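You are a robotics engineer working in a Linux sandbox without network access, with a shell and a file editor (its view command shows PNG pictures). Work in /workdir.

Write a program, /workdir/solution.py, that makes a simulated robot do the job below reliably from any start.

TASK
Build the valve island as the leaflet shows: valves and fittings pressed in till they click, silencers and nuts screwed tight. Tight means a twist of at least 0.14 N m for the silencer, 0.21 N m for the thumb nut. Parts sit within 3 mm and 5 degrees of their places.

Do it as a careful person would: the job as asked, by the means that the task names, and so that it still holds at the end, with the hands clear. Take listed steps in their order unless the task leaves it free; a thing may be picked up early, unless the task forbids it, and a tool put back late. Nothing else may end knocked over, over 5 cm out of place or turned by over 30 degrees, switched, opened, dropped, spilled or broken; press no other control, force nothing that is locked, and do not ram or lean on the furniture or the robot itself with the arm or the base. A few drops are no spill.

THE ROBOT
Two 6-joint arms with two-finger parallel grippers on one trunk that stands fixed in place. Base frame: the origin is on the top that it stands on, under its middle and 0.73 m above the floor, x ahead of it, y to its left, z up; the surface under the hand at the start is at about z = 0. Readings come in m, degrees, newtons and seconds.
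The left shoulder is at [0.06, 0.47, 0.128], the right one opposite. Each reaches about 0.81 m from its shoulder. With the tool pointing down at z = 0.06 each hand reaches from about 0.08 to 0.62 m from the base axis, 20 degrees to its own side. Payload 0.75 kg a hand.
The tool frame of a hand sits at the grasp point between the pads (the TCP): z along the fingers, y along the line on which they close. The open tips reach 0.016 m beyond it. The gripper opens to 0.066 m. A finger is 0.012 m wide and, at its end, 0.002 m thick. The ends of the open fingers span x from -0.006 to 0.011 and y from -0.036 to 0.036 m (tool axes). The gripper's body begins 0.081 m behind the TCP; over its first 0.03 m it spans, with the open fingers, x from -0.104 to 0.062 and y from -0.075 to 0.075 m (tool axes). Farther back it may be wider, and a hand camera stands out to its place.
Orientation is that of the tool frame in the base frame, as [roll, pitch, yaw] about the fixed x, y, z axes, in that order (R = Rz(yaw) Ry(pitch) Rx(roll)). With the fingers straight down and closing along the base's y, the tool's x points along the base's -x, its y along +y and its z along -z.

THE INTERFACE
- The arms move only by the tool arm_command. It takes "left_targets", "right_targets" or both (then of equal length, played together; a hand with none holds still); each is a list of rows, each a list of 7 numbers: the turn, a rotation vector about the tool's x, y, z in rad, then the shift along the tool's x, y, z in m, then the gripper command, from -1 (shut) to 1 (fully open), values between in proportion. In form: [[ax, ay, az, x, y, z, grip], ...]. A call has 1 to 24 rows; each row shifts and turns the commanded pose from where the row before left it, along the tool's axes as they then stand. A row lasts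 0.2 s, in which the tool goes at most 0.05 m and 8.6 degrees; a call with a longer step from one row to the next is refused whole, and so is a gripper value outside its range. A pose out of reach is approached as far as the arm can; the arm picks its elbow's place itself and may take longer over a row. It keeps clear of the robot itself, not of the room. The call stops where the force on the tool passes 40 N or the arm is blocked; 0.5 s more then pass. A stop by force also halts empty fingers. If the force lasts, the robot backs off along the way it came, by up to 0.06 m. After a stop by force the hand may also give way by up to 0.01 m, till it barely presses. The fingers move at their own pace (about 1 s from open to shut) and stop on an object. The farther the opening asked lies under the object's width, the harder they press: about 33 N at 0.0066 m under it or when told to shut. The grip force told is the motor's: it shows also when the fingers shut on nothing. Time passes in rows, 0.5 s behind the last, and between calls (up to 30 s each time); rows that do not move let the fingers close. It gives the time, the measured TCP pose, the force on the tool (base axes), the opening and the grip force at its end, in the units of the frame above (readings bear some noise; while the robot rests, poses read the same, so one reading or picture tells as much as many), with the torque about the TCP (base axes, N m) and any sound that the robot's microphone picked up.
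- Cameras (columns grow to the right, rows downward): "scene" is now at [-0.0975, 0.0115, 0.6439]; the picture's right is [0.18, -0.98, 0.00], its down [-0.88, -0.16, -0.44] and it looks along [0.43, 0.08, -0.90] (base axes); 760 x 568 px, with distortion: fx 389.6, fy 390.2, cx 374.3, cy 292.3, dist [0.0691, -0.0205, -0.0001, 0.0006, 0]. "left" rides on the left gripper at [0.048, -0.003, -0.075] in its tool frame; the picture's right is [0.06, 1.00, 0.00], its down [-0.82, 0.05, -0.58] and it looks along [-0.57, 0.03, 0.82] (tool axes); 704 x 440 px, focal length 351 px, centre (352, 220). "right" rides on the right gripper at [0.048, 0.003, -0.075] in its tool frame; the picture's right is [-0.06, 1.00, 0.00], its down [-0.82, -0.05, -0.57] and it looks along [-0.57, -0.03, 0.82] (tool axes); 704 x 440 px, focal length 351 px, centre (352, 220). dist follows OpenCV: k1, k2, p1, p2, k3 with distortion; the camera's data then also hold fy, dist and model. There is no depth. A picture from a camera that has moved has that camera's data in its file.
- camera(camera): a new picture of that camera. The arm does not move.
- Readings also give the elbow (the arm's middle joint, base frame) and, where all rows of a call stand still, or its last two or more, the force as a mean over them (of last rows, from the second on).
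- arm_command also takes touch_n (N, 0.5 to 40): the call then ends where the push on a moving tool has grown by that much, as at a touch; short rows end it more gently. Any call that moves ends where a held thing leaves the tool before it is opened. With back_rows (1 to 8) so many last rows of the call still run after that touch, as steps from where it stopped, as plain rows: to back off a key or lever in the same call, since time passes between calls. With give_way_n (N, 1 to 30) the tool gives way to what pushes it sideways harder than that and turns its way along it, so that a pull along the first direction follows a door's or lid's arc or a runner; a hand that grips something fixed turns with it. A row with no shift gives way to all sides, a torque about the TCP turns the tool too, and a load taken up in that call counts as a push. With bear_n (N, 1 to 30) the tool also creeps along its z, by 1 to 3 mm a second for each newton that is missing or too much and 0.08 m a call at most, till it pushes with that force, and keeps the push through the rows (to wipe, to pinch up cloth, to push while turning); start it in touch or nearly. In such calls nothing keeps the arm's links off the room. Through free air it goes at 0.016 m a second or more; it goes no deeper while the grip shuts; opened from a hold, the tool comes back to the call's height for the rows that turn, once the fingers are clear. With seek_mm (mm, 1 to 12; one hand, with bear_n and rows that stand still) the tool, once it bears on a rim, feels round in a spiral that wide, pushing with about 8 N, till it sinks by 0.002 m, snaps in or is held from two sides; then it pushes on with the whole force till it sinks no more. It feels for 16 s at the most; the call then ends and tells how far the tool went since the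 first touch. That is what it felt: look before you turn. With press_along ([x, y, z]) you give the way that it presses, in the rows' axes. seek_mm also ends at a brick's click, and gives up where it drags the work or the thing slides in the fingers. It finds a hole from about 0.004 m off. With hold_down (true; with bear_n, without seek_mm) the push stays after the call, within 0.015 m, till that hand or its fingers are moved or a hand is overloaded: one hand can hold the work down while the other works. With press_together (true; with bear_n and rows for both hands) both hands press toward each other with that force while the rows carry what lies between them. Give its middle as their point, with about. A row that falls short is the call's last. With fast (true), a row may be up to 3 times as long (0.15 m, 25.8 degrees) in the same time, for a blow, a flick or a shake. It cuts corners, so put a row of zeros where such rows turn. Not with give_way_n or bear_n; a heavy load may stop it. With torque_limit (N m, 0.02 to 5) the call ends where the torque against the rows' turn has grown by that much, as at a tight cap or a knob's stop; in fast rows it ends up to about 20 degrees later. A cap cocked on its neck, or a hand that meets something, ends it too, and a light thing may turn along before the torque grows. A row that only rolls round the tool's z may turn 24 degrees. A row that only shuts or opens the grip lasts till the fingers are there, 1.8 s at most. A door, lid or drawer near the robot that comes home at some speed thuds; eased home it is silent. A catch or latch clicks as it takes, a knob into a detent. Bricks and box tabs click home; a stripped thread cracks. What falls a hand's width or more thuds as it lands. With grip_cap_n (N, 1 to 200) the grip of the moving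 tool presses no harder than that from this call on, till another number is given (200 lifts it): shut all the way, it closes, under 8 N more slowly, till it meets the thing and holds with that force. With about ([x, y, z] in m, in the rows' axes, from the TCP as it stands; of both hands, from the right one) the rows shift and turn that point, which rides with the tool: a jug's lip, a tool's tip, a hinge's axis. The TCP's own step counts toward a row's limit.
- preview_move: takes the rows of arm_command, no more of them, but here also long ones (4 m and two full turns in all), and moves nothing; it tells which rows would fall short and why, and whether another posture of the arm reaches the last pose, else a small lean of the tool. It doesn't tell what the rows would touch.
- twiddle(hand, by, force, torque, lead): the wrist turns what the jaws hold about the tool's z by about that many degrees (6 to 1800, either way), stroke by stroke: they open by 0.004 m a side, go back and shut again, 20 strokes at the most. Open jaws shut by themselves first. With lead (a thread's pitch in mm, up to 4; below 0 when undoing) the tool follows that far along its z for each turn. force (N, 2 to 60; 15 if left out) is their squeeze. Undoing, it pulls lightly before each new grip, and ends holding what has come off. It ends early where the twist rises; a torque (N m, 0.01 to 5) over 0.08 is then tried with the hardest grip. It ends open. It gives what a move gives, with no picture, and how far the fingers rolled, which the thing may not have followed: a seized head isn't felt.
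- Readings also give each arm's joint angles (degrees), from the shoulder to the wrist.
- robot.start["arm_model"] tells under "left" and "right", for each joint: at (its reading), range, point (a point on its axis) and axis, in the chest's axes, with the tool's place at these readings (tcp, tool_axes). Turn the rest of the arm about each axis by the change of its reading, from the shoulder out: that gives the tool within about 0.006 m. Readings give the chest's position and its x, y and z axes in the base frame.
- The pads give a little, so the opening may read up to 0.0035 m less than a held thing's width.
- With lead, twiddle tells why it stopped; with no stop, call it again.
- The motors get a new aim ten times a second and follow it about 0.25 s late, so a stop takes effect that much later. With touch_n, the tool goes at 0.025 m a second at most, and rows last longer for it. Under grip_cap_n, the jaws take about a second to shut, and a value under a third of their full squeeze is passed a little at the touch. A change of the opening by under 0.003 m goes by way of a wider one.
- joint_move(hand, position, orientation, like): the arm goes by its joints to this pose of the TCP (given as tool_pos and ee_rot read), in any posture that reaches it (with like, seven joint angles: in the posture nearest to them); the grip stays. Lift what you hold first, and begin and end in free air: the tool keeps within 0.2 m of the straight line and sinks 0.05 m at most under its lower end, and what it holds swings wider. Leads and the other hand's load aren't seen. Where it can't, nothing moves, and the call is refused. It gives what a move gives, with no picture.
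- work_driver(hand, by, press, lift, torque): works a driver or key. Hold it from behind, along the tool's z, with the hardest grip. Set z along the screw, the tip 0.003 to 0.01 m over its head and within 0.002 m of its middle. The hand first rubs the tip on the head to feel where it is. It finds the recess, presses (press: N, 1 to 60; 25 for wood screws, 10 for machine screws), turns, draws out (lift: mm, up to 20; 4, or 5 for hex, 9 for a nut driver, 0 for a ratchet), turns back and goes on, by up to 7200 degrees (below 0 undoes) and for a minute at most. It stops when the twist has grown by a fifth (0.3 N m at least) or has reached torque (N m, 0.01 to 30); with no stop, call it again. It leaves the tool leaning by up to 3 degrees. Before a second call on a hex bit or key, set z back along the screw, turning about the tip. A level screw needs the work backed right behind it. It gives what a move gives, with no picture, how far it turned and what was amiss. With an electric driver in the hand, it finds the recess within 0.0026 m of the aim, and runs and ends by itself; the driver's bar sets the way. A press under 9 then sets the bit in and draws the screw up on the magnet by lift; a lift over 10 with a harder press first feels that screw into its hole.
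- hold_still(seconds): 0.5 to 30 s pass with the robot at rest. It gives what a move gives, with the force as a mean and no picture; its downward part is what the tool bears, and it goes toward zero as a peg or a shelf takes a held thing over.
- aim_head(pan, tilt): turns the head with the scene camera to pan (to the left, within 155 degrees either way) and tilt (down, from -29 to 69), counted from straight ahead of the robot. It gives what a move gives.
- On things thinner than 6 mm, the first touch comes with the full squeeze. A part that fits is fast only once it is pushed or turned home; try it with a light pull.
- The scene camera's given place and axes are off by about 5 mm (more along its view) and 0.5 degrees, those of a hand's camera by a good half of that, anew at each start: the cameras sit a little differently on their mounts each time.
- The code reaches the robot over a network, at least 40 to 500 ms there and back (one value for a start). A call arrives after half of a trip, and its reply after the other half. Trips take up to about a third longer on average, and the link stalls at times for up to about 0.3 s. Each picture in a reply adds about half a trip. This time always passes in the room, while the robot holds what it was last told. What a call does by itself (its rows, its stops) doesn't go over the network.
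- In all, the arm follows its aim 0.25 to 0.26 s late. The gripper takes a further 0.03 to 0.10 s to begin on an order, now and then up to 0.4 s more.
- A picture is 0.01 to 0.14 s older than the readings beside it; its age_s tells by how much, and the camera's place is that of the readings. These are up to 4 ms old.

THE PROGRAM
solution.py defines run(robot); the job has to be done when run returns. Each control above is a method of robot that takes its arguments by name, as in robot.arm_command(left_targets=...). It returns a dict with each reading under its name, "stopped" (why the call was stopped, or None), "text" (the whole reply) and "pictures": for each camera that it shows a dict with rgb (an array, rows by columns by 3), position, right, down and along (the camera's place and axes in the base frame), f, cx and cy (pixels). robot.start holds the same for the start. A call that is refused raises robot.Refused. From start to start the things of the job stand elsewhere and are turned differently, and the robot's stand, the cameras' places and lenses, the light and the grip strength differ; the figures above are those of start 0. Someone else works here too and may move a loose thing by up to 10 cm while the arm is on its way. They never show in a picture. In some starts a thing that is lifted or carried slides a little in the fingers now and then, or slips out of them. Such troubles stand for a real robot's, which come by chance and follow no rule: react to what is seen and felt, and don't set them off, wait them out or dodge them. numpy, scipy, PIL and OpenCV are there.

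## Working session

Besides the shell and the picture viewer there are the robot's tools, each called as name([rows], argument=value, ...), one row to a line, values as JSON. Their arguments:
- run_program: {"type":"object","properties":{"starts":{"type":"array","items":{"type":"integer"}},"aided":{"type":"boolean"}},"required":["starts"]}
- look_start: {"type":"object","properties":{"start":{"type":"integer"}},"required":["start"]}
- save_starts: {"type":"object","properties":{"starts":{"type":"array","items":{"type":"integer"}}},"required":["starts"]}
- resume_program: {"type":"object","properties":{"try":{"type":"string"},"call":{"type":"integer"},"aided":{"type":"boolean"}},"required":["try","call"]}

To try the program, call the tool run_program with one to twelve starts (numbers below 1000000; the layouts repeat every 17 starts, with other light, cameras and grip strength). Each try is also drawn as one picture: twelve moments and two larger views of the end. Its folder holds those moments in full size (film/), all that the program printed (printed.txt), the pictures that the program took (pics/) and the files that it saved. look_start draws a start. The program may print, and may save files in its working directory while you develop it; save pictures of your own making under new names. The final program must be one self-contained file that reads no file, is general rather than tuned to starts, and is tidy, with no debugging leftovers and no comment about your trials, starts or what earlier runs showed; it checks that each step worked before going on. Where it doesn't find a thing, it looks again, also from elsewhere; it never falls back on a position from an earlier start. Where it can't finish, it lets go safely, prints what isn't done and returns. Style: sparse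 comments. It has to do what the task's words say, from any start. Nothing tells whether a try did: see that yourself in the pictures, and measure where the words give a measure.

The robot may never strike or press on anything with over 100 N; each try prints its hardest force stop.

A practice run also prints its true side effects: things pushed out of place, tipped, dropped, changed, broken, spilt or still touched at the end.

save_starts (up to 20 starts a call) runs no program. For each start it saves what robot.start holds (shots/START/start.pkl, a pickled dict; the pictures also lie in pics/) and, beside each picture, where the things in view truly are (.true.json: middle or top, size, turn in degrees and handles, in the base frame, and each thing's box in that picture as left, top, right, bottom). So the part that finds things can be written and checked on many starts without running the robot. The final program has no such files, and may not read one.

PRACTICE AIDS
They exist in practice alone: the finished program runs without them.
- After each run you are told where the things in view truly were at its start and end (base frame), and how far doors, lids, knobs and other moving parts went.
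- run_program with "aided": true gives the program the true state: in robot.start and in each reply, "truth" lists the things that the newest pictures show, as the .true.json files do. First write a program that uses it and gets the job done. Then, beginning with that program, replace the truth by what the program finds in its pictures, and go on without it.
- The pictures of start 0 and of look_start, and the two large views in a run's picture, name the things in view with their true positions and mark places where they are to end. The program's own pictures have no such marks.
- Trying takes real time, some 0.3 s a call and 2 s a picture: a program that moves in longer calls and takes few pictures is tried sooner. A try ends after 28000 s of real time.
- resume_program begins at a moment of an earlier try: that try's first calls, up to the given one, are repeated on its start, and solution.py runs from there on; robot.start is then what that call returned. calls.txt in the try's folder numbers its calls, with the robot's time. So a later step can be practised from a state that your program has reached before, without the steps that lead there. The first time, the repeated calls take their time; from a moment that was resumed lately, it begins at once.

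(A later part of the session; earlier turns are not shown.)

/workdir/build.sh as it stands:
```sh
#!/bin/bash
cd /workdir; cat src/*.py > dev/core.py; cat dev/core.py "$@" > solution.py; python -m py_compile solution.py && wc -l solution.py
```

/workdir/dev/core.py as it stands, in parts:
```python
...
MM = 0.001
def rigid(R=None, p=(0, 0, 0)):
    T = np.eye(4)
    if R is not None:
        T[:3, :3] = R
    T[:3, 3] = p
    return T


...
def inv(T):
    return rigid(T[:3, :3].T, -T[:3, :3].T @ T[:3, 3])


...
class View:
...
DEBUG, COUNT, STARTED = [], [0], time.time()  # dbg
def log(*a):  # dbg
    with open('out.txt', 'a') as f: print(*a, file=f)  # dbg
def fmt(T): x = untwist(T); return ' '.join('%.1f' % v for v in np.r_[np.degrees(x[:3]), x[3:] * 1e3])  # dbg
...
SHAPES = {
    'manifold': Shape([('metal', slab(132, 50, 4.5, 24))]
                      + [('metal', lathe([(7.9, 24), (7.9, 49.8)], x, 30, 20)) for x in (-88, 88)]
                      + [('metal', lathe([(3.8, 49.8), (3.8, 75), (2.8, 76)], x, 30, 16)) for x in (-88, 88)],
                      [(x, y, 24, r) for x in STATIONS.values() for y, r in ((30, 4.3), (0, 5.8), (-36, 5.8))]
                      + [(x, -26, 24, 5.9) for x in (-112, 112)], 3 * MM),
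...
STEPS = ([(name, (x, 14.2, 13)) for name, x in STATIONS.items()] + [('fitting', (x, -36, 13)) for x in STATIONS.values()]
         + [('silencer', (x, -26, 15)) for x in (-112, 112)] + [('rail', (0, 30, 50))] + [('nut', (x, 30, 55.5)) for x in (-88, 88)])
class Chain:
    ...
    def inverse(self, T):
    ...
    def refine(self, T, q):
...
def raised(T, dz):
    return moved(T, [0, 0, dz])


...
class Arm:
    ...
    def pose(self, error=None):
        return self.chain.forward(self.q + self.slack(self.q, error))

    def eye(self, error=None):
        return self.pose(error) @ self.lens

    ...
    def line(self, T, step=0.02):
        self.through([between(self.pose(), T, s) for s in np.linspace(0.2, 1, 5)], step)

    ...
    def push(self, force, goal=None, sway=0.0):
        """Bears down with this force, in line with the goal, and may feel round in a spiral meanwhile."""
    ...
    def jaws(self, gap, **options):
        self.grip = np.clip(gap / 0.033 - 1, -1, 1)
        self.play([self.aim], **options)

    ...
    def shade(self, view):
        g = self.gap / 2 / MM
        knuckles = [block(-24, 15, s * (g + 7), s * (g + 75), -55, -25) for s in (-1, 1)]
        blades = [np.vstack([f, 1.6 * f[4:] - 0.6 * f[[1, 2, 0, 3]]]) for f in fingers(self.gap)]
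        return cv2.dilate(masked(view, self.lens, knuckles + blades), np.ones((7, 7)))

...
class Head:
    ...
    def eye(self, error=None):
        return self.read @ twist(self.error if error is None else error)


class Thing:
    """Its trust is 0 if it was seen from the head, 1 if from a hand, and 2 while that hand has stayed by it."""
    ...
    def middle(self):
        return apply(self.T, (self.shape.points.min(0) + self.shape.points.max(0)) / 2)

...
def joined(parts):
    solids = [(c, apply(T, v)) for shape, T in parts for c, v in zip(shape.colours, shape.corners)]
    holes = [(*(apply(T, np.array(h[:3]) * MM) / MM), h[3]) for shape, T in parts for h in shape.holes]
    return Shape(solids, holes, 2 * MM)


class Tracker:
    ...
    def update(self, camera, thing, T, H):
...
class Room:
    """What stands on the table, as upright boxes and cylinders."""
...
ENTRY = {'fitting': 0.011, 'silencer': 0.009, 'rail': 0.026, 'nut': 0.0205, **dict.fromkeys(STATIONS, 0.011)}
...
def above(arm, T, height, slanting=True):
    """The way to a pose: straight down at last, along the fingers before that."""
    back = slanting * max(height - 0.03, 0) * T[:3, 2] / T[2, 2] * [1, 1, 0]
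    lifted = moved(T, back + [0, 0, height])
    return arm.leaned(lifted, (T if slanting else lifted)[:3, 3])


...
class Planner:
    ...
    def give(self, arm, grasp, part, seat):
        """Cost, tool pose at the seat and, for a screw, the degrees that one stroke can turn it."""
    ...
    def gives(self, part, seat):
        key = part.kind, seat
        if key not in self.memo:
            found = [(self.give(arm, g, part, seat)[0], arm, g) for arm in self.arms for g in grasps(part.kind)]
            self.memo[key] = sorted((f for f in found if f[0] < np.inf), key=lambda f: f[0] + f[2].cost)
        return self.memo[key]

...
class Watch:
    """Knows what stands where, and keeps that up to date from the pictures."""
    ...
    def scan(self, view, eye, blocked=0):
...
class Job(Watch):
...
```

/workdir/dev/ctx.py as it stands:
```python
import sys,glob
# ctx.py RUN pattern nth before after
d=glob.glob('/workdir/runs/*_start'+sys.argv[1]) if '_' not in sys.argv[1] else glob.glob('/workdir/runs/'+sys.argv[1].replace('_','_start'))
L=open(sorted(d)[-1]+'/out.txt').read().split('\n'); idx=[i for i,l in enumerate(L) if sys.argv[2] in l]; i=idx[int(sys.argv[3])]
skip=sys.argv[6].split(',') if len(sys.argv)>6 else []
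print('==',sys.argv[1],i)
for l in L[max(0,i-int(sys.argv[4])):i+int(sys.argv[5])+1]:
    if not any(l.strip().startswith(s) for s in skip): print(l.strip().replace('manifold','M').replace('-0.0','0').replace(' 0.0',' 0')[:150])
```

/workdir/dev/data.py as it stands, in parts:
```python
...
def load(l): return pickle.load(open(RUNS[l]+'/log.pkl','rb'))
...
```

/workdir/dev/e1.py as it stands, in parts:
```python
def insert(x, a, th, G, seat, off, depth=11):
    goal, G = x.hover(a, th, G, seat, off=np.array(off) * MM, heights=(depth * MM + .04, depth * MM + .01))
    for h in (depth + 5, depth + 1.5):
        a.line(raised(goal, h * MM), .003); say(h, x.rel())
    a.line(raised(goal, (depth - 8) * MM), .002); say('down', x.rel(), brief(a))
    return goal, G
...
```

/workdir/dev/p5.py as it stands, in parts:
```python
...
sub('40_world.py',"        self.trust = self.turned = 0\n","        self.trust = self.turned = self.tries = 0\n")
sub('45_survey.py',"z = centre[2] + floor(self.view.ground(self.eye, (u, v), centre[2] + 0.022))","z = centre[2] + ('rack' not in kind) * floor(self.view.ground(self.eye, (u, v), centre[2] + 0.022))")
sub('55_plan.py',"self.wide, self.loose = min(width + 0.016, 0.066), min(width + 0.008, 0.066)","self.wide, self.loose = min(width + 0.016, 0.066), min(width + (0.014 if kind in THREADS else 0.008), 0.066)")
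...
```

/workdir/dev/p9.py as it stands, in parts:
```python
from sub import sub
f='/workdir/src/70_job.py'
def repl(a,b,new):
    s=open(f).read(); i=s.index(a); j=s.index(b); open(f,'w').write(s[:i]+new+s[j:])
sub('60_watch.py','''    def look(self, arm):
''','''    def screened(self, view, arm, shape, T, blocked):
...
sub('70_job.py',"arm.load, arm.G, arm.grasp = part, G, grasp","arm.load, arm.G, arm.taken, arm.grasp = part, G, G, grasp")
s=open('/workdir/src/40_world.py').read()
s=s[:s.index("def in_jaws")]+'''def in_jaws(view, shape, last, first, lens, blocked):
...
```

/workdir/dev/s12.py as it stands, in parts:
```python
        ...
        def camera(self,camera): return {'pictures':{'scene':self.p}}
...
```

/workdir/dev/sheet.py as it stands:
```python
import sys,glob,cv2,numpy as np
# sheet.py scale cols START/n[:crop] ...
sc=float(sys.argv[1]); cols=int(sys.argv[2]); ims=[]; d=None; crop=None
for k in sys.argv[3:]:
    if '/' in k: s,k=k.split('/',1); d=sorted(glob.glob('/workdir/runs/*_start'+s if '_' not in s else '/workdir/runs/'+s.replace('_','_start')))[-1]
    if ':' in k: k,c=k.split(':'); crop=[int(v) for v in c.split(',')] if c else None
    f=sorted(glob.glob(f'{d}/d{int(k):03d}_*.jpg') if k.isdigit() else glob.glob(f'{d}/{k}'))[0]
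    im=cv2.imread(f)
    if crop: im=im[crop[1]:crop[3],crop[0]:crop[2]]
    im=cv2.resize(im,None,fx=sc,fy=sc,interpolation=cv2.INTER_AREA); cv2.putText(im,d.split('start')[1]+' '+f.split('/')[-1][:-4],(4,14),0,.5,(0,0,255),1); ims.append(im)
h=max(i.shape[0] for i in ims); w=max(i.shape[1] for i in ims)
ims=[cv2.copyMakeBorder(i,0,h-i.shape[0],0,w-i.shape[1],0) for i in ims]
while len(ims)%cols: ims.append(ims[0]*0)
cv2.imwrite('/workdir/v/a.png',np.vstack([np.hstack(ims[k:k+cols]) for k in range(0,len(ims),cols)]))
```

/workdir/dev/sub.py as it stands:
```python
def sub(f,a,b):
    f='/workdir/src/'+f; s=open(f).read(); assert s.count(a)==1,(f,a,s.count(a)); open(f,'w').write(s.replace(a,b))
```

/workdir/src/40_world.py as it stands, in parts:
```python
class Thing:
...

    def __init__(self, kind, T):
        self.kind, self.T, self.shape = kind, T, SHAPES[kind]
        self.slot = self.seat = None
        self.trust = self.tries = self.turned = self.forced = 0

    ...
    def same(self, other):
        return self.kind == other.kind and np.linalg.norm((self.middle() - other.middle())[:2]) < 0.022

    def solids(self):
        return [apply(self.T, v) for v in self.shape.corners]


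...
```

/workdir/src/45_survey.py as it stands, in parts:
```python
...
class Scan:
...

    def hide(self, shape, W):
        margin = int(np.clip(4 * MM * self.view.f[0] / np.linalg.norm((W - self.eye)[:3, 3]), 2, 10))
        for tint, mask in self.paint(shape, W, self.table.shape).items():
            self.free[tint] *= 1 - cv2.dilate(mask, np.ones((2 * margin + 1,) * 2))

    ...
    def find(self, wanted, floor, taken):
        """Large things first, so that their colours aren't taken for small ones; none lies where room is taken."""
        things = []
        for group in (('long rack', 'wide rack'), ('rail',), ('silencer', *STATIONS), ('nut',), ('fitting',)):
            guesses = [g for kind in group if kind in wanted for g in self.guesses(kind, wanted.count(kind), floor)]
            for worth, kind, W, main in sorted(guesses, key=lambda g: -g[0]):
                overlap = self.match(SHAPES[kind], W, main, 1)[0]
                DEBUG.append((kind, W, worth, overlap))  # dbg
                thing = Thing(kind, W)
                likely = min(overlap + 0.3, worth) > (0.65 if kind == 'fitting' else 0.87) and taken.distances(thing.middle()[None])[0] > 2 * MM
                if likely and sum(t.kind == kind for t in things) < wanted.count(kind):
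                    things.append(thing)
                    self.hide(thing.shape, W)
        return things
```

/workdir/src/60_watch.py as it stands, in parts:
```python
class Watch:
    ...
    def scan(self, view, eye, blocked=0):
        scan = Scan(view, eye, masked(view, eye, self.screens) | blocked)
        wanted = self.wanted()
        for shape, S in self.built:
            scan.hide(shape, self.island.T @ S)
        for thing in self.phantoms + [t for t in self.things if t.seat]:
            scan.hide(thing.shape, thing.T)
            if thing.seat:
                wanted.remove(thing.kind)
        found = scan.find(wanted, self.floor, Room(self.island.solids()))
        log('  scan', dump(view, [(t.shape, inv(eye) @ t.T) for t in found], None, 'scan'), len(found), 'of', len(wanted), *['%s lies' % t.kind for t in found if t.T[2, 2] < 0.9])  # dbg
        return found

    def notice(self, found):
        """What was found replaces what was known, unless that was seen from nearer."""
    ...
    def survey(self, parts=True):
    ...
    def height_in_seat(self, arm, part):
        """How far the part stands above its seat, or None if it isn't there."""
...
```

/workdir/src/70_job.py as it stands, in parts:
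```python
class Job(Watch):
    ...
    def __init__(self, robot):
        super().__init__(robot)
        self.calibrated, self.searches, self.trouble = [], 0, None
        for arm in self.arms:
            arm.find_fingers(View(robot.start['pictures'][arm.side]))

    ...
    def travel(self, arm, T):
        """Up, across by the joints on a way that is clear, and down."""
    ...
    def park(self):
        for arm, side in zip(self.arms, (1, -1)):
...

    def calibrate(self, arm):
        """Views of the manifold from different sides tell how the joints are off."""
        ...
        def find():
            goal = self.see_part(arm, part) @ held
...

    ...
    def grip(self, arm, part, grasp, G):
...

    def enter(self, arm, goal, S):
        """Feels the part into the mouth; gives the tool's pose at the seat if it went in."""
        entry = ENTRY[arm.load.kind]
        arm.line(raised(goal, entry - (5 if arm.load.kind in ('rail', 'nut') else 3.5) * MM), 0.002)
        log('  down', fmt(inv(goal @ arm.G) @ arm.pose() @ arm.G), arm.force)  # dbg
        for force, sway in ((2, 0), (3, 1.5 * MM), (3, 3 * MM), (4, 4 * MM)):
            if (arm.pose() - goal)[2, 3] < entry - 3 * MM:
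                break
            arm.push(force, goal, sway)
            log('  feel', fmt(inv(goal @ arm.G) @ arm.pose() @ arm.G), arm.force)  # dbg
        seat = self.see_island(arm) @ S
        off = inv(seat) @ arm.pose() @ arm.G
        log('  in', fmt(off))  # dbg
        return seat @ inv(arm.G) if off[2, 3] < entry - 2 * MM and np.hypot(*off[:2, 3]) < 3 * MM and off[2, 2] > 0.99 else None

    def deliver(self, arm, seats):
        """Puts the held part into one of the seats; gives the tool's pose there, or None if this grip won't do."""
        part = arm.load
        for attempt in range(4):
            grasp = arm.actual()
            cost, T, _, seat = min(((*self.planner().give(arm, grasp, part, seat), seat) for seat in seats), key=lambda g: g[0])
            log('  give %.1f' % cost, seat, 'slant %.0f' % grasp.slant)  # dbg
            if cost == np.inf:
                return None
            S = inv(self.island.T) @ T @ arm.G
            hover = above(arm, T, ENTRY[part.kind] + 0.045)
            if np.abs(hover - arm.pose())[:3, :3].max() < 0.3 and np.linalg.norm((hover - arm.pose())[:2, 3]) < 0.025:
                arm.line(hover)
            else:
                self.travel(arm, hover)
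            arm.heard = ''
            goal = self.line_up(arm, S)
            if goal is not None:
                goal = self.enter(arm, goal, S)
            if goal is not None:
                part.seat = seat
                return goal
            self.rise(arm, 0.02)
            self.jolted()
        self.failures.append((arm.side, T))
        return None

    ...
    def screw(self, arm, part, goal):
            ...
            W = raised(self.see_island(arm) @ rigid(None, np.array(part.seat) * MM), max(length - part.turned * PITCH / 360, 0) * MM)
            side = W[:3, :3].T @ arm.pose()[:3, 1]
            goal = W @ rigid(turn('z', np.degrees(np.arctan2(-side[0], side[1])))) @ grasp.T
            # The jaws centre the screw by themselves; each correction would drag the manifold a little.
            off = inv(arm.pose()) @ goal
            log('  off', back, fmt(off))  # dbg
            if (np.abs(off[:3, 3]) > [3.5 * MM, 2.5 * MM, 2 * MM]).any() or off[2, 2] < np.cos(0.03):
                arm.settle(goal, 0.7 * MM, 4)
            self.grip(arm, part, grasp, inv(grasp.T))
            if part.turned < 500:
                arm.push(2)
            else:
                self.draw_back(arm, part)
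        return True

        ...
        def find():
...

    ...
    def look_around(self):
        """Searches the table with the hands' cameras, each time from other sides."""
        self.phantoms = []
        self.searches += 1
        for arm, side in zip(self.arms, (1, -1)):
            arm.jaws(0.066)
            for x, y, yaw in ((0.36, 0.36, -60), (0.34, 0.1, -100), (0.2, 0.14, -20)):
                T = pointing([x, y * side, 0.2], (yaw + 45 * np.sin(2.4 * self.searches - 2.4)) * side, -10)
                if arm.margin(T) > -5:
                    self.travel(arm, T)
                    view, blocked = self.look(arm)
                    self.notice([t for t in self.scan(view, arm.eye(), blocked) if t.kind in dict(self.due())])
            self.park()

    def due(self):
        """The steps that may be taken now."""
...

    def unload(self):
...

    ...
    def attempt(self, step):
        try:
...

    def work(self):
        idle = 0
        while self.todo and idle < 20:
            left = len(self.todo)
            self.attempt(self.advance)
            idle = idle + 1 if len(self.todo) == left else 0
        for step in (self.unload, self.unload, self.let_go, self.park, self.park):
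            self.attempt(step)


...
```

```bash
cd /workdir && python dev/sheet.py 0.5 2 123/170 123/171 123/172 123/175 123/183 123/182 && ls -la v/a.png
```

```text
-rw-r--r-- 1 agent agent 2184940 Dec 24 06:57 v/a.png
```

View /workdir/v/a.png

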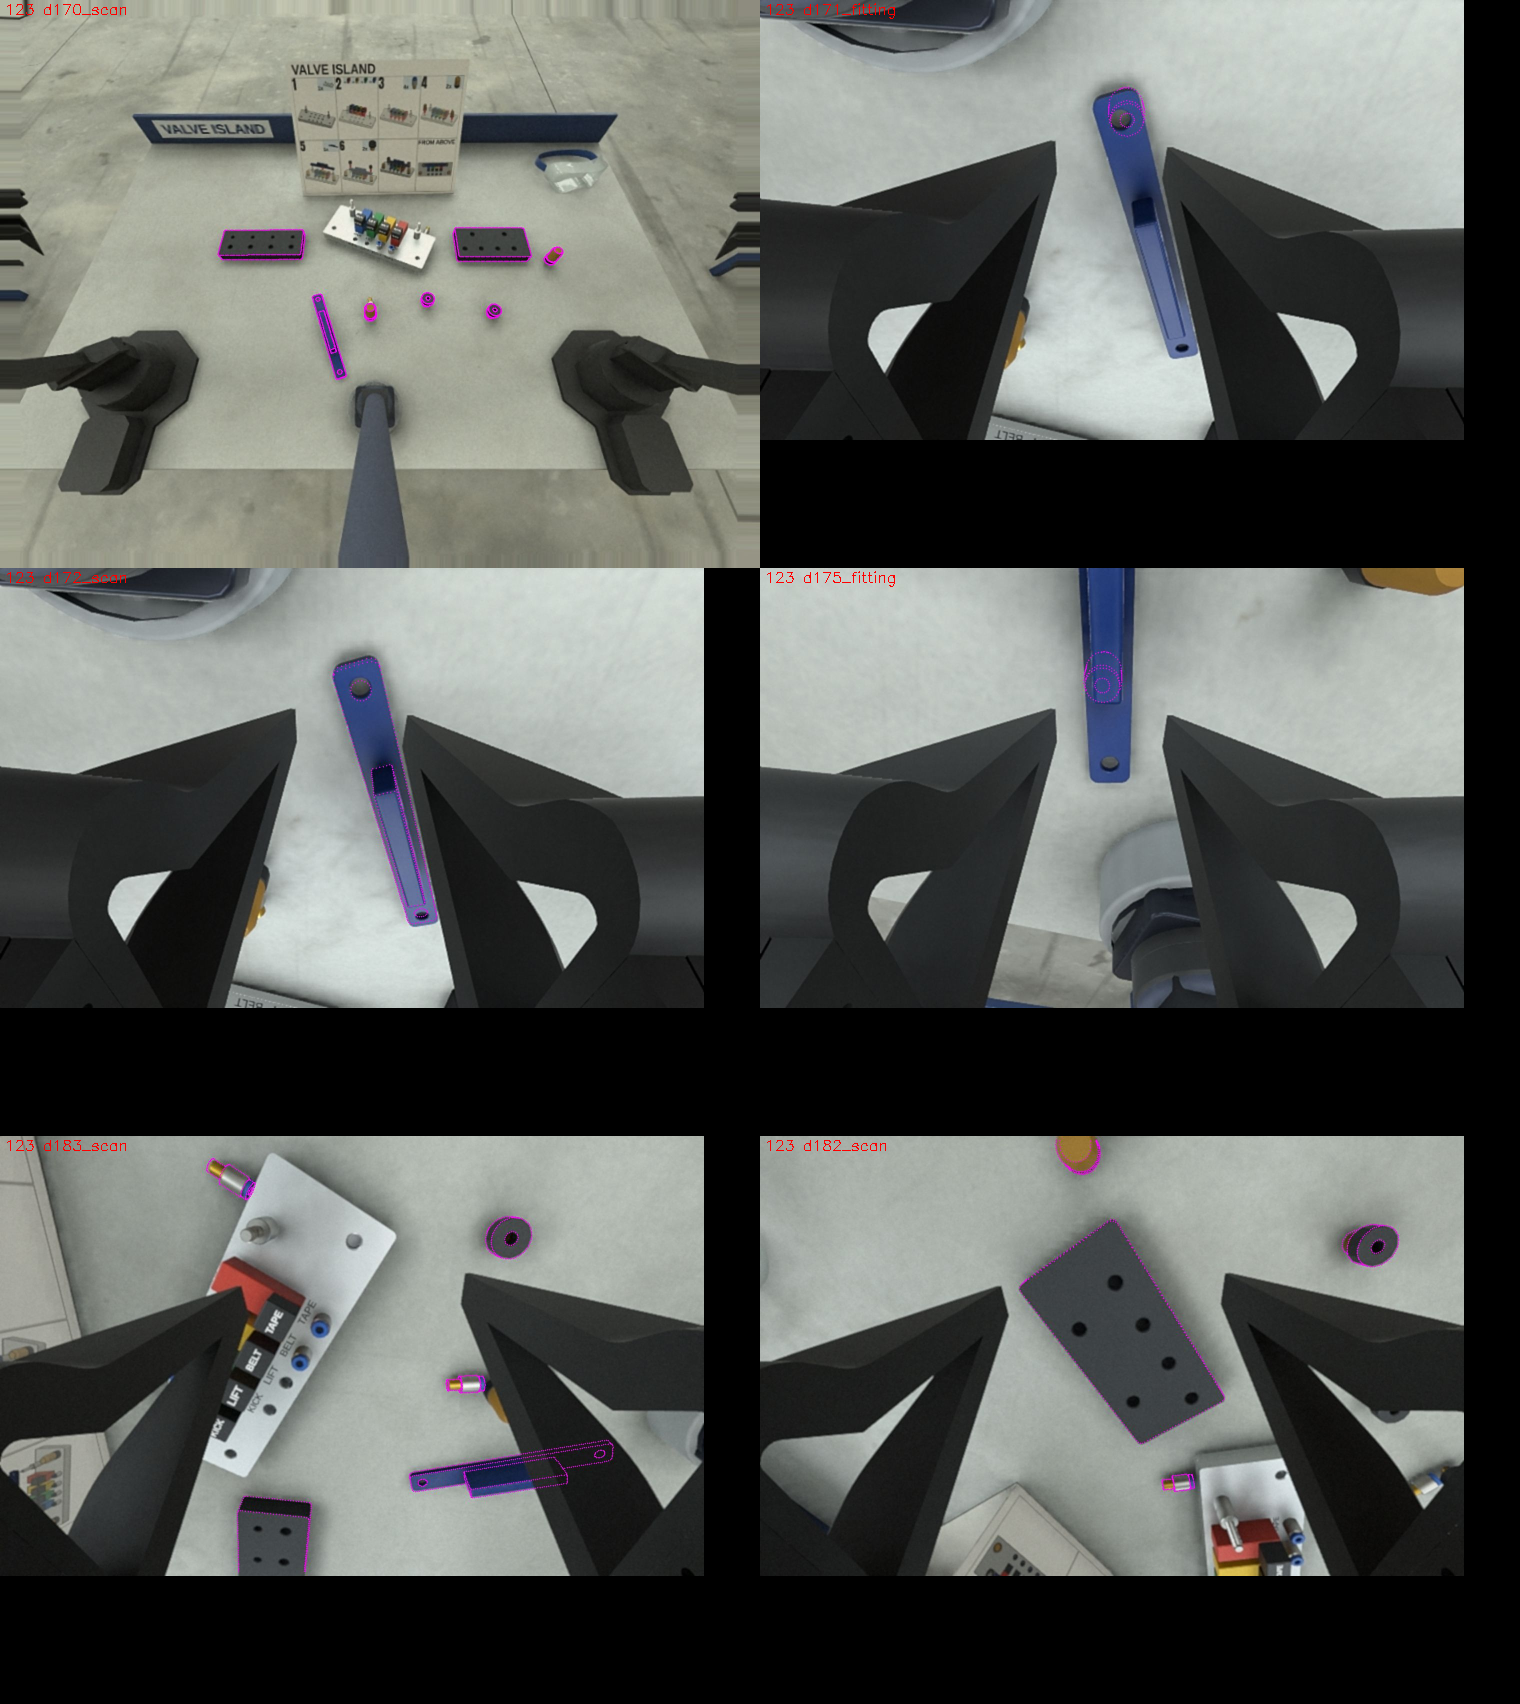

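```bash
cd /workdir && cat dev/s12.py; ls runs/034_start123/pics | sed -n '1,6p;$p'; ls runs/034_start123/pics | wc -l; sed -n 1,60p src/10_vision.py
```

```text
# replay the surveys of a run: s12.py START [verbose]
import sys,glob,json,pickle,re,time; sys.path.insert(0,'/workdir/dev')
import core; from core import *
core.log=lambda *a:None; core.dump=lambda *a:''
def pic(f):
    p=json.load(open(f[:-4]+'.json')); p['rgb']=cv2.imread(f)[...,::-1].copy(); return p
def replay(s):
    d=sorted(glob.glob('/workdir/runs/*_start%d'%s))[-1]
    times={int(l.split()[0]):float(l.split()[1]) for l in open(d+'/calls.txt') if l[0].isdigit()}
    done=[(m[0],eval(m[1]),float(m[2])) for m in re.findall(r'DONE (\w+) (\(.*\)) real \d+ sim ([\d.]+)',open(d+'/out.txt').read())]
    class R:
        start=pickle.load(open('/workdir/shots/%d/start.pkl'%(s%17),'rb'))
        def aim_head(self,**k): pass
        def camera(self,camera): return {'pictures':{'scene':self.p}}
    r=R(); w=Watch(r); last=-1
    for f in sorted(glob.glob(d+'/pics/*_scene.png'),key=lambda f:int(f.split('/')[-1].split('_')[0]))[1:]:
        n=int(f.split('/')[-1].split('_')[0]); now=[x for x in done if x[2]<=times.get(n,1e9)]
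        if len(now)==last and 'all' not in sys.argv: continue
        last=len(now)
        w.todo=[x for x in STEPS if x not in [y[:2] for y in now]]
        w.built=[(SHAPES['manifold'],np.eye(4))]+[(SHAPES[k],rigid(None,np.array(seat)*MM)) for k,seat,_ in now]
        if w.island: w.island.shape=joined(w.built)
        r.p=pic(f); w.things=[]; DEBUG.clear(); w.survey()
        yield n,w,r
if __name__=='__main__':
  for s in [int(a) for a in sys.argv[1:] if a.isdigit()]:
    print('==',s)
    for n,w,r in replay(s):
        if w.todo and w.todo[0][0] in (*STATIONS,'fitting') and len(w.todo)<12:
            print(n,len(w.things),'/',len(w.wanted()),*['%s(%.2f,%.2f,%.0f)%s %.2f/%.2f'%('*' if any(t.T is W for t in w.things) else '',W[0,3],W[1,3],W[2,3]/MM,'L'*int(W[2,2]<.9),a,b) for k,W,a,b in DEBUG if k=='fitting'],flush=True)
000_left.json
000_left.png
000_right.json
000_right.png
000_scene.json
000_scene.png
775_left.png
364
from functools import lru_cache

import cv2
import numpy as np
from scipy.spatial import ConvexHull
from scipy.spatial.transform import Rotation as Rot

MM = 0.001


def rigid(R=None, p=(0, 0, 0)):
    T = np.eye(4)
    if R is not None:
        T[:3, :3] = R
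    T[:3, 3] = p
    return T


def turn(axis, degrees):
    return Rot.from_euler(axis, degrees, degrees=True).as_matrix()


def inv(T):
    return rigid(T[:3, :3].T, -T[:3, :3].T @ T[:3, 3])


def apply(T, pts):
    return np.asarray(pts, float) @ T[:3, :3].T + T[:3, 3]


def rotvec(R):
    return Rot.from_matrix(R).as_rotvec()


def twist(x):
    return rigid(Rot.from_rotvec(x[:3]).as_matrix(), x[3:])


def untwist(T):
    return np.r_[rotvec(T[:3, :3]), T[:3, 3]]


def unit(v):
    return v / np.maximum(np.linalg.norm(v, axis=-1, keepdims=True), 1e-12)


class View:
    def __init__(self, pic):
        self.rgb = np.ascontiguousarray(pic['rgb'])
        self.h, self.w = self.rgb.shape[:2]
        self.f = np.array([pic['f'], pic.get('fy', pic['f'])])
        self.c = np.array([pic['cx'], pic['cy']]) - 0.5
        if pic.get('dist') is not None:
            K = np.array([[self.f[0], 0, self.c[0]], [0, self.f[1], self.c[1]], [0, 0, 1]])
            uv = cv2.initUndistortRectifyMap(K, np.array(pic['dist'], float), None, K, (self.w, self.h), cv2.CV_32FC2)[0]
            self.rgb = self.sample(uv, self.rgb)
        axes = np.column_stack([pic['right'], pic['down'], pic['along']])
        self.read = rigid(Rot.from_matrix(axes).as_matrix(), pic['position'])
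        self.img = cv2.GaussianBlur(self.rgb.astype(np.float32), (0, 0), 0.7)
```

```bash
cd /workdir && cat > dev/s14.py <<'EOF'
# worth of fitting guesses in hand pictures: s14.py START firstPic maxPics x,y x,y ...
import sys,glob,json,pickle; sys.path.insert(0,'/workdir/dev')
import core; from core import *
core.log=lambda *a:None; core.dump=lambda *a:''
def pic(f):
    p=json.load(open(f[:-4]+'.json')); p['rgb']=cv2.imread(f)[...,::-1].copy(); return p
s=int(sys.argv[1]); d=sorted(glob.glob('/workdir/runs/*_start%d'%s))[-1]
real=np.array([eval(a) for a in sys.argv[4:]])
P=[]
with open(d+'/plans.pkl','rb') as f:
    while True:
        try: P.append(pickle.load(f))
        except EOFError: break
errs,fixed,M,things,_,todo=P[-1]
class R:
    start=pickle.load(open('/workdir/shots/%d/start.pkl'%(s%17),'rb'))
    def aim_head(self,**k): pass
w=Watch(R())
import re
done=[(m[0],eval(m[1])) for m in re.findall(r'DONE (\w+) (\(.*\)) real',open(d+'/out.txt').read())]
w.todo=[x for x in STEPS if x not in done]; w.built+=[(SHAPES[k],rigid(None,np.array(q)*MM)) for k,q in done]
w.island=Thing('manifold',M); w.island.shape=joined(w.built)
for a,e in zip(w.arms,errs): a.error=e
n=0
for f in sorted(glob.glob(d+'/pics/*.png'),key=lambda f:int(f.split('/')[-1].split('_')[0])):
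    k=int(f.split('/')[-1].split('_')[0])
    if k<int(sys.argv[2]) or 'scene' in f: continue
    arm=w.arms['right' in f]; v=View(pic(f)); T=v.read@inv(arm.mount); arm.q=arm.chain.refine(T,arm.chain.inverse(T))
    best=[]
    for g in (.031,.039,.066):
        arm.gap=g; m=arm.shade(v); best.append((v.img.mean(2)[m>0].mean(),g))
    arm.gap=min(best)[1]
    DEBUG.clear(); found=w.scan(v,arm.eye(),arm.shade(v))
    print(k,[t.kind for t in found if t.kind=='rail'],*['%s%s(%.2f,%.2f) %.2f/%.2f'%('REAL' if np.linalg.norm(real-Thing(kd,W).middle()[:2],axis=1).min()<.03 else '','*'*any(t.T is W for t in found),W[0,3],W[1,3],a,b) for kd,W,a,b in DEBUG if kd=='fitting' and min(a,b+.3)>.55],flush=True)
    n+=1
    if n>=int(sys.argv[3]): break
EOF
timeout 560 python dev/s14.py 123 600 45 0.226,0.009 0.431,-0.132
```

```text
601 ['rail'] *(0.12,0.08) 0.76/0.70 *(0.18,0.10) 0.73/0.68 (0.18,0.07) 0.73/0.70 (0.16,0.07) 0.72/0.69 (0.15,0.09) 0.70/0.68
608 ['rail'] *(0.12,0.08) 0.92/0.84 *(0.22,0.14) 0.90/0.80 (0.17,0.10) 0.88/0.81 (0.22,0.12) 0.85/0.82 (0.07,0.08) 0.83/0.78 (0.23,0.13) 0.80/0.75
617 [] *(0.10,0.08) 0.86/0.80 *(0.07,0.06) 0.85/0.76
626 ['rail'] *(0.06,0.06) 0.85/0.85 *(0.08,0.07) 0.84/0.80
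635 ['rail'] *(0.06,0.06) 0.84/0.76
642 [] *(0.24,0.15) 0.81/0.72 *(0.65,0.07) 0.72/0.60
644 [] *(0.25,0.13) 0.90/0.76 *(0.24,0.12) 0.83/0.75 (0.17,0.00) 0.62/0.58
646 ['rail'] REAL*(0.24,0.00) 1.14/0.94 (0.47,0.02) 0.89/0.79 *(0.24,0.13) 0.87/0.76
650 []
652 [] REAL*(0.44,-0.14) 0.82/0.77
654 ['rail'] REAL*(0.24,0.01) 0.98/0.87 *(0.24,0.10) 0.76/0.73
662 ['rail'] *(0.24,0.14) 0.91/0.83 *(0.22,0.12) 0.87/0.84 (0.24,0.13) 0.86/0.79
671 [] *(0.24,0.14) 0.83/0.76 *(0.20,0.12) 0.82/0.77 (0.18,-0.00) 0.73/0.61
679 ['rail'] REAL*(0.24,-0.00) 1.05/0.92 *(0.22,0.13) 0.89/0.85 (0.43,0.04) 0.82/0.69 (0.24,0.13) 0.81/0.75 (0.59,0.01) 0.65/0.59
687 ['rail'] *(0.07,0.07) 0.88/0.79 *(0.09,0.07) 0.80/0.75
696 ['rail'] *(0.20,0.12) 0.80/0.71
704 ['rail'] REAL*(0.24,0.00) 1.02/0.90
712 ['rail'] REAL*(0.24,0.01) 0.92/0.88
721 ['rail']
729 ['rail'] REAL*(0.23,0.00) 0.99/0.82 (0.44,-0.02) 0.69/0.70 (0.45,-0.00) 0.65/0.53 (0.47,-0.05) 0.61/0.50
731 ['rail'] REAL*(0.23,0.01) 1.10/0.90
733 ['rail'] REAL*(0.24,0.00) 1.15/0.94 (0.41,-0.04) 0.92/0.84 (0.36,-0.04) 0.86/0.58 (0.46,0.01) 0.64/0.49
738 [] REAL*(0.45,-0.14) 1.03/0.87 REAL(0.21,-0.01) 0.63/0.59
740 ['rail'] REAL*(0.24,0.01) 0.96/0.85
742 ['rail'] REAL*(0.24,0.01) 0.97/0.85
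750 ['rail'] (0.44,-0.01) 0.89/0.83 REAL*(0.24,0.01) 0.85/0.74 (0.42,0.03) 0.74/0.68
752 ['rail'] *(0.19,0.09) 0.83/0.81 REAL*(0.24,0.01) 0.68/0.63
757 [] *(0.22,0.15) 0.83/0.84
766 ['rail']
775 ['rail'] (0.21,0.11) 0.56/0.47
```

```bash
cd /workdir && cp -r src src_bak_0700 && cat dev/sub.py && python - <<'EOF'
import sys; sys.path.insert(0,'dev')
from sub import sub
sub('45_survey.py','''    def hide(self, shape, W):
        margin = int(np.clip(4 * MM * self.view.f[0] / np.linalg.norm((W - self.eye)[:3, 3]), 2, 10))
''','''    def hide(self, shape, W, spare=4):
        margin = int(np.clip(spare * MM * self.view.f[0] / np.linalg.norm((W - self.eye)[:3, 3]), 2, 2.5 * spare))
''')
sub('45_survey.py','''                thing = Thing(kind, W)
                likely''','''                thing = Thing(kind, W, worth)
                likely''')
sub('40_world.py','''    def __init__(self, kind, T):
        self.kind, self.T, self.shape = kind, T, SHAPES[kind]''','''    def __init__(self, kind, T, worth=0.0):
        self.kind, self.T, self.shape, self.worth = kind, T, SHAPES[kind], worth''')
sub('60_watch.py','''        found = scan.find(wanted, self.floor, Room(self.island.solids()))
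''','''        # From near by, bits of the blue rail would pass for the collars of fittings.
        if eye[2, 3] < 0.5 and ('fitting' in dict(self.todo[:1])):
            for rail in (t for t in self.things if t.kind == 'rail'):
                scan.hide(rail.shape, rail.T, 14)
        found = scan.find(wanted, self.floor, Room(self.island.solids()))
''')
sub('70_job.py','''        self.searches += 1
        for arm''','''        self.searches += 1
        found = []
        for arm''')
sub('70_job.py','''                    self.notice([t for t in self.scan(view, arm.eye(), blocked) if t.kind in dict(self.due())])
            self.park()
''','''                    found += [t for t in self.scan(view, arm.eye(), blocked) if t.kind in dict(self.due())]
            self.park()
        found.sort(key=lambda t: -t.worth)
        self.notice([t for k, t in enumerate(found) if not any(t.same(other) for other in found[:k])])

    def look_in_seats(self):
        """A lost part may have dropped into its seat, or stayed there."""
        self.unload()
        for kind, seat in self.due():
            part = self.tenants.get(seat) or Thing(kind, self.seat(seat))
            others = [t for t in self.things if t.kind != kind or np.linalg.norm((t.T - self.seat(seat))[:2, 3]) > 0.03]
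            planner = Planner(self.arms, self.fixed, self.island, others, [])
            for _, arm, grasp in planner.gives(part, seat)[:not any(t.seat for t in self.things)]:
                self.park()
                self.calibrate(arm)
                arm.jaws(0.066)
                self.travel(arm, above(arm, planner.give(arm, grasp, part, seat)[1], ENTRY[kind] + 0.055))
                part.seat = seat
                if self.height_in_seat(arm, part) is not None:
                    self.things = others + [part]
''')
sub('70_job.py','''        self.calibrated, self.searches, self.trouble = [], 0, None''','''        self.calibrated, self.tenants, self.searches, self.trouble = [], {}, 0, None''')
sub('70_job.py','''                part.seat = seat
                return goal''','''                part.seat, self.tenants[seat] = seat, part
                return goal''')
sub('70_job.py','''        while self.todo and idle < 20:
            left = len(self.todo)
            self.attempt(self.advance)
''','''        while self.todo and idle < 24:
            left = len(self.todo)
            self.attempt(self.look_in_seats if idle % 6 == 5 else self.advance)
''')
EOF
grep -n "fitting' in dict" src/60_watch.py
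```

```text
def sub(f,a,b):
    f='/workdir/src/'+f; s=open(f).read(); assert s.count(a)==1,(f,a,s.count(a)); open(f,'w').write(s.replace(a,b))
104:        if eye[2, 3] < 0.5 and ('fitting' in dict(self.todo[:1])):
```

```bash
cd /workdir && python - <<'EOF'
import sys; sys.path.insert(0,'dev')
from sub import sub
sub('60_watch.py',"if eye[2, 3] < 0.5 and ('fitting' in dict(self.todo[:1])):","if eye[2, 3] < 0.5 and 'fitting' in dict(self.todo[:1]):")
sub('70_job.py','''        self.unload()
        for kind, seat in self.due():
            part = self.tenants.get(seat) or Thing(kind, self.seat(seat))
            others = [t for t in self.things if t.kind != kind or np.linalg.norm((t.T - self.seat(seat))[:2, 3]) > 0.03]
            planner = Planner(self.arms, self.fixed, self.island, others, [])
            for _, arm, grasp in planner.gives(part, seat)[:not any(t.seat for t in self.things)]:
                self.park()
''','''        self.unload()
        self.park()
        self.survey()
        for kind, seat in self.due():
            if any(t.seat for t in self.things):
                break
            part = self.tenants.get(seat) or Thing(kind, self.seat(seat))
            others = [t for t in self.things if t.kind != kind or np.linalg.norm((t.T - self.seat(seat))[:2, 3]) > 0.03]
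            planner = Planner(self.arms, self.fixed, self.island, others, [])
            for _, arm, grasp in planner.gives(part, seat)[:1]:
''')
sub('70_job.py','''                    self.things = others + [part]
''','''                    self.things = others + [part]
                self.park()
''')
sub('70_job.py','''    def enter(self, arm, goal, S):
        """Feels the part into the mouth; gives the tool's pose at the seat if it went in."""
        entry = ENTRY[arm.load.kind]
        arm.line(raised(goal, entry - (5 if arm.load.kind in ('rail', 'nut') else 3.5) * MM), 0.002)
        log('  down', fmt(inv(goal @ arm.G) @ arm.pose() @ arm.G), arm.force)  # dbg
        for force, sway in ((2, 0), (3, 1.5 * MM), (3, 3 * MM), (4, 4 * MM)):
            if (arm.pose() - goal)[2, 3] < entry - 3 * MM:
                break
            arm.push(force, goal, sway)
            log('  feel', fmt(inv(goal @ arm.G) @ arm.pose() @ arm.G), arm.force)  # dbg
''','''    def feel(self, arm, goal):
        for force, sway in ((2, 0), (3, 1.5 * MM), (3, 3 * MM), (4, 4 * MM)):
            if (arm.pose() - goal)[2, 3] < ENTRY[arm.load.kind] - 3 * MM:
                break
            arm.push(force, goal, sway)
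            log('  feel', fmt(inv(goal @ arm.G) @ arm.pose() @ arm.G), arm.force)  # dbg

    def enter(self, arm, goal, S):
        """Feels the part into the mouth; gives the tool's pose at the seat if it went in."""
        entry = ENTRY[arm.load.kind]
        arm.line(raised(goal, entry - (5 if arm.load.kind in ('rail', 'nut') else 3.5) * MM), 0.002)
        log('  down', fmt(inv(goal @ arm.G) @ arm.pose() @ arm.G), arm.force)  # dbg
        self.feel(arm, goal)
''')
sub('70_job.py','''        self.grip(arm, part, grasp, inv(grasp.T))
        return arm, self.island.T @ held''','''        self.grip(arm, part, grasp, inv(grasp.T))
        self.feel(arm, self.island.T @ held)
        return arm, self.island.T @ held''')
EOF
sed -n 1,30p dev/nut.py; for s in 122 131 134 123; do grep -E "^DONE" runs/034_start$s/out.txt | tail -1; tail -1 runs/034_start$s/calls.txt | cut -c1-100; done; grep -E "^DONE" runs/034_start123/out.txt
```

```text
LAST = {}


def truths(arm, names):
    r = arm.robot.camera(camera='scene')
    return ' | '.join('%s z%.0f %s y%.0f t%d' % (t['name'][:5], t['centre'][2] * 1e3, [round(v * 1e3) for v in t['foot_top_z']], t['yaw'], t['tilt']) for t in r['truth'] if any(n in t['name'] for n in names) and t['centre'][2] > .028)


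def nut_yaw(arm, seat):
    r = arm.robot.camera(camera=arm.side)
    c = [t for t in r['truth'] if 'nut' in t['name']]
    t = min(c, key=lambda t: np.linalg.norm(np.array(t['centre'][:2]) - seat[:2, 3]))
    rail = [t for t in r['truth'] if 'rail' in t['name']]
    man = [t for t in r['truth'] if 'manifold' in t['name']]
    return t['yaw'] - (man[0]['yaw'] if man else 0), t['centre'][2], t['foot_top_z'], rail and rail[0]['foot_top_z']


_wind = Arm.wind


def wind(self, pivot, degrees, lead=0.0):
    _wind(self, pivot, degrees, lead)
    part = self.load
    if part is not None and part.kind == 'nut' and degrees > 0:
        y, z, ft, rail = nut_yaw(self, rigid(None, pivot))
        y0, tot = LAST.get(part, (y + degrees, 0))
        tot += (y0 - y + 90) % 360 - 90
        LAST[part] = y, tot
DONE tape (48, 14.2, 13) real 691 sim 590.5
665 2485.9 s arm_command
DONE silencer (112, -26, 15) real 3192 sim 2230.3
1123 3618.2 s arm_command
DONE nut (88, 30, 55.5) real 2513 sim 1952.0
1212 2624.5 s arm_command
DONE fitting (16, -36, 13) real 1030 sim 944.9
730 1668.3 s arm_command
DONE kick (-48, 14.2, 13) real 144 sim 105.2
DONE tape (48, 14.2, 13) real 205 sim 170.0
DONE belt (16, 14.2, 13) real 328 sim 314.2
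DONE lift (-16, 14.2, 13) real 713 sim 694.8
DONE fitting (48, -36, 13) real 841 sim 804.7
DONE fitting (16, -36, 13) real 1030 sim 944.9
```

```bash
cd /workdir && sed -n 30,90p dev/nut.py; for p in "122 590.5" "123 944.9" "134 1952.0" "131 2230.3"; do set -- $p; awk -v t=$2 '$2+0>=t && !d {print; d=1}' runs/034_start$1/calls.txt; done; python dev/ctx.py 131 "INJECT rail" 0 3 4 | cut -c1-120; awk '$2+0>2230 && $2+0<2330 && /camera/' runs/034_start131/calls.txt
```

```text
        LAST[part] = y, tot
        log('    N cmd %d true %d yaw %d tw %.2f z %.0f' % (part.turned + degrees, tot, y % 360, self.twist() - np.mean(self.drag), z * 1e3), ft, rail)


Arm.wind = wind


def resumed(robot, n):
    robot.start.update({k: v for k, v in robot.hold_still(seconds=1).items() if k != 'pictures'})
    robot.start['pictures'] = {c: robot.camera(camera=c)['pictures'][c] for c in ('left', 'right', 'scene')}
    job = Job(robot)
    for kind, seat in STEPS[:n]:
        job.todo.remove((kind, seat))
        job.built.append((SHAPES[kind], rigid(None, np.array(seat) * MM)))
    SHAPES['manifold'] = joined(job.built)
    job.park()
    job.survey(False)
    return job


def run(robot):
    job = resumed(robot, 10)
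    arm = job.arms[0]
    log('T', truths(arm, ['valve', 'rail', 'nut', 'silencer', 'fitting']))
    if HARD:
        job.calibrate(arm); arm.jaws(0)
        for x in STATIONS.values():
            T = min((pointing(apply(job.island.T, [x * MM, 0.022, 0.0498]), yaw, 0) @ rigid(None, [-0.002, 0, -0.016]) for yaw in range(0, 360, 30)), key=lambda T: strain(arm, raised(T, .012), 0.0, job.planner().room(), 0.03, 0.002))
            job.travel(arm, raised(T, .04)); job.see_island(arm); arm.line(raised(T, .003), .005)
            for f in (3, 3, 10, 20, 28, 33):
                arm.push(f, T); log(' f', f, fmt(inv(T) @ arm.pose()), arm.force, arm.reply['text'][-80:] if 'snap' in arm.reply['text'] else '', truths(arm, ['valve']))
            arm.relax(); job.rise(arm, .03); job.jolted()
        log('T', truths(arm, ['valve']))
    if NORAIL:
        job.todo = [STEPS[-1]]; THREADS['nut'] = (8, .6)
    for _ in range(3 if NORAIL else 9):
        if not job.todo: break
        job.attempt(job.advance)
        log('T', truths(arm, ['valve', 'rail', 'nut']))
    job.park()


HARD = False
NORAIL = False
312 590.5 s arm_command
518 944.9 s arm_command
1003 1952.0 s arm_command
810 2230.3 s arm_command
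== 131 532
held #284 0.62 0 0.3 0 0.4 0 -0.2 gap 11.5
see #285 M 0.57 -0.1 0.5 0.2 -4.7 -7.8 -0.1
rel 1.3 0.7 -0.4 -4.0 -7.1 71.6
INJECT rail [ 0.17 06  09]
SETBACK injected drop
TRUTH
M 0.60 0.60 0 0 104.1 200.3 -51.7 0
see #286 M 0.60 0 0.2 -0.1 0.3 0.1 -0.2
811 2230.8 s camera
815 2244.7 s camera
818 2253.7 s camera
820 2260.0 s camera
822 2271.3 s camera
826 2288.6 s camera
828 2294.9 s camera
830 2305.4 s camera
832 2315.9 s camera
836 2328.0 s camera
```

```bash
cd /workdir && awk '$1+0>=836 && $1+0<=850' runs/034_start131/calls.txt | tr '\n' ';'; cat > dev/res.py <<'EOF'


def run(robot):
    now = robot.start['time']
    done = [s for s in STEPS[:4] if s[0] != 'belt'] if now < 700 else STEPS[:4] + STEPS[6:8] if now < 1000 else STEPS[:11] + STEPS[12:] if now < 2000 else STEPS[:10]
    robot.start.update({k: v for k, v in robot.hold_still(seconds=1).items() if k != 'pictures'})
    robot.start['pictures'] = {c: robot.camera(camera=c)['pictures'][c] for c in ('left', 'right', 'scene')}
    job = Job(robot)
    for kind, seat in done:
        job.todo.remove((kind, seat))
        job.built.append((SHAPES[kind], rigid(None, np.array(seat) * MM)))
    SHAPES['manifold'] = joined(job.built)
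    job.todo = [s for s in job.todo]
    first = job.todo[0][0]
    idle = 0
    while job.todo and job.todo[0][0] == first and idle < 24:
        left = len(job.todo)
        job.attempt(job.look_in_seats if idle % 6 == 5 else job.advance)
        idle = idle + 1 if len(job.todo) == left else 0
    job.park()
    print('left', job.todo[:2], job.trouble)
EOF
./build.sh dev/res.py
```

```text
836 2328.0 s camera;837 2330.5 s arm_command;838 2332.4 s arm_command;839 2334.3 s arm_command;840 2336.2 s arm_command;841 2336.6 s camera;842 2338.8 s arm_command;843 2340.7 s arm_command;844 2342.6 s arm_command;845 2343.0 s camera;846 2345.6 s arm_command;847 2347.5 s arm_command;848 2349.4 s arm_command;849 2351.3 s arm_command;850 2351.7 s camera;1863 solution.py
```

resume_program(try="034_start122", call=312, aided=true)

```text
start 122: the program ran to its end; ended at 2504 s after 400 calls; force stops 0; side effects: none; picture: runs/035_start122/film.png
truly, at the start (base frame, m): manifold middle [0.391, 0.056, 0.038], turned -90.0 degrees; clamp rail middle [0.261, 0.468, 0.015], turned -74.0 degrees; kick valve middle [0.505, 0.356, 0.03], turned 168.0 degrees; lift valve middle [0.242, 0.24, 0.03], turned -37.0 degrees; belt valve middle [0.315, 0.25, 0.03], turned 3.0 degrees; tape valve middle [0.157, 0.308, 0.03], turned -5.0 degrees; tube fitting middle [0.307, -0.273, 0.016], turned 151.0 degrees; tube fitting middle [0.312, -0.155, 0.016], turned 32.0 degrees; tube fitting middle [0.354, -0.328, 0.016], turned 20.0 degrees; tube fitting middle [0.497, -0.279, 0.016], turned 131.0 degrees; silencer middle [0.246, 0.088, 0.026], turned 113.0 degrees; silencer middle [0.292, 0.009, 0.026], turned -112.0 degrees; thumb nut middle [0.186, -0.059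, 0.014], turned -151.0 degrees; thumb nut middle [0.229, -0.008, 0.014], turned 90.0 degrees; fittings rack middle [0.39, -0.19, 0.01], turned -90.0 degrees; leaflet middle [0.634, 0.069, 0.133], turned -77.0 degrees
truly, at the end (base frame, m): manifold middle [0.391, 0.056, 0.038], turned -90.0 degrees; clamp rail middle [0.261, 0.468, 0.015], turned -74.0 degrees; kick valve middle [0.405, 0.103, 0.043], turned -90.0 degrees; lift valve middle [0.405, 0.072, 0.043], turned -90.0 degrees; belt valve middle [0.409, 0.042, 0.054], turned -89.0 degrees; tape valve middle [0.406, 0.009, 0.043], turned -90.0 degrees; tube fitting middle [0.307, -0.273, 0.016], turned 151.0 degrees; tube fitting middle [0.312, -0.155, 0.016], turned 32.0 degrees; tube fitting middle [0.354, -0.328, 0.016], turned 20.0 degrees; tube fitting middle [0.497, -0.279, 0.016], turned 131.0 degrees; silencer middle [0.246, 0.088, 0.026], turned 113.0 degrees; silencer middle [0.292, 0.009, 0.026], turned -112.0 degrees; thumb nut middle [0.186, -0.059, 0.014], turned -151.0 degrees; thumb nut middle [0.229, -0.008, 0.014], turned 90.0 degrees; valve rack middle [0.39, 0.38, 0.01], turned -90.0 degrees
left [('belt', (16, 14.2, 13)), ('fitting', (-48, -36, 13))] no belt can be taken
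```

```bash
cd /workdir && grep -n -E "seated|Trace|Error" runs/035_start122/out.txt | head; python dev/ctx.py 122 "seated" 0 12 3 2>&1 | cut -c1-120
```

```text
66:  seated #48 0.34 -1.2 -1.2 0.8 -0.2 0.1 9.2
121:  seated #92 0.32 -0.9 -1.1 0.8 -0.2 -0.1 9.3
176:  seated #136 0.33 -1.5 -1.1 0.5 -0.3 0.3 10.3
231:  seated #180 0.30 -1.2 -1.0 0.4 -0.1 0.2 9.9
== 122 65
wider 0.37 0.38
see #43 M 0.37 -4.4 -1.1 1.8 0.2 -2.0 -5.1
cal [0. 0. 0. 0. 0. 0. 0. 0. 0.]
wider 0.49 0.50
see #44 M 0.49 -4.5 -2.3 1.2 3.4 -4.4 2.5
cal [-2.45 -0.42  0.76  4.87 -1.86 -1.28 -0.11  0.24  0.28]
see #45 M 0.60 0.1 0.4 0 -1.3 2.6 0.5
cal [-2.38 -0.19  0.56  4.66 -1.91 -0.89 05 04 -0.37]
see #46 M 0.55 -0.1 0 0 1.0 0.1 1.1
cal [-2.42  03  0.3   4.7  -1.86 -0.94  02 08 -0.77]
wider 0.46 0.46
see #47 M 0.46 -0.1 -0.1 0.1 0.8 -1.1 0.5
seated #48 0.34 -1.2 -1.2 0.8 -0.2 0.1 9.2
see #49 M 0.70 0 0 0.2 0 -0.1 0
scan #50 12 of 12
plan inf belt None None None
```

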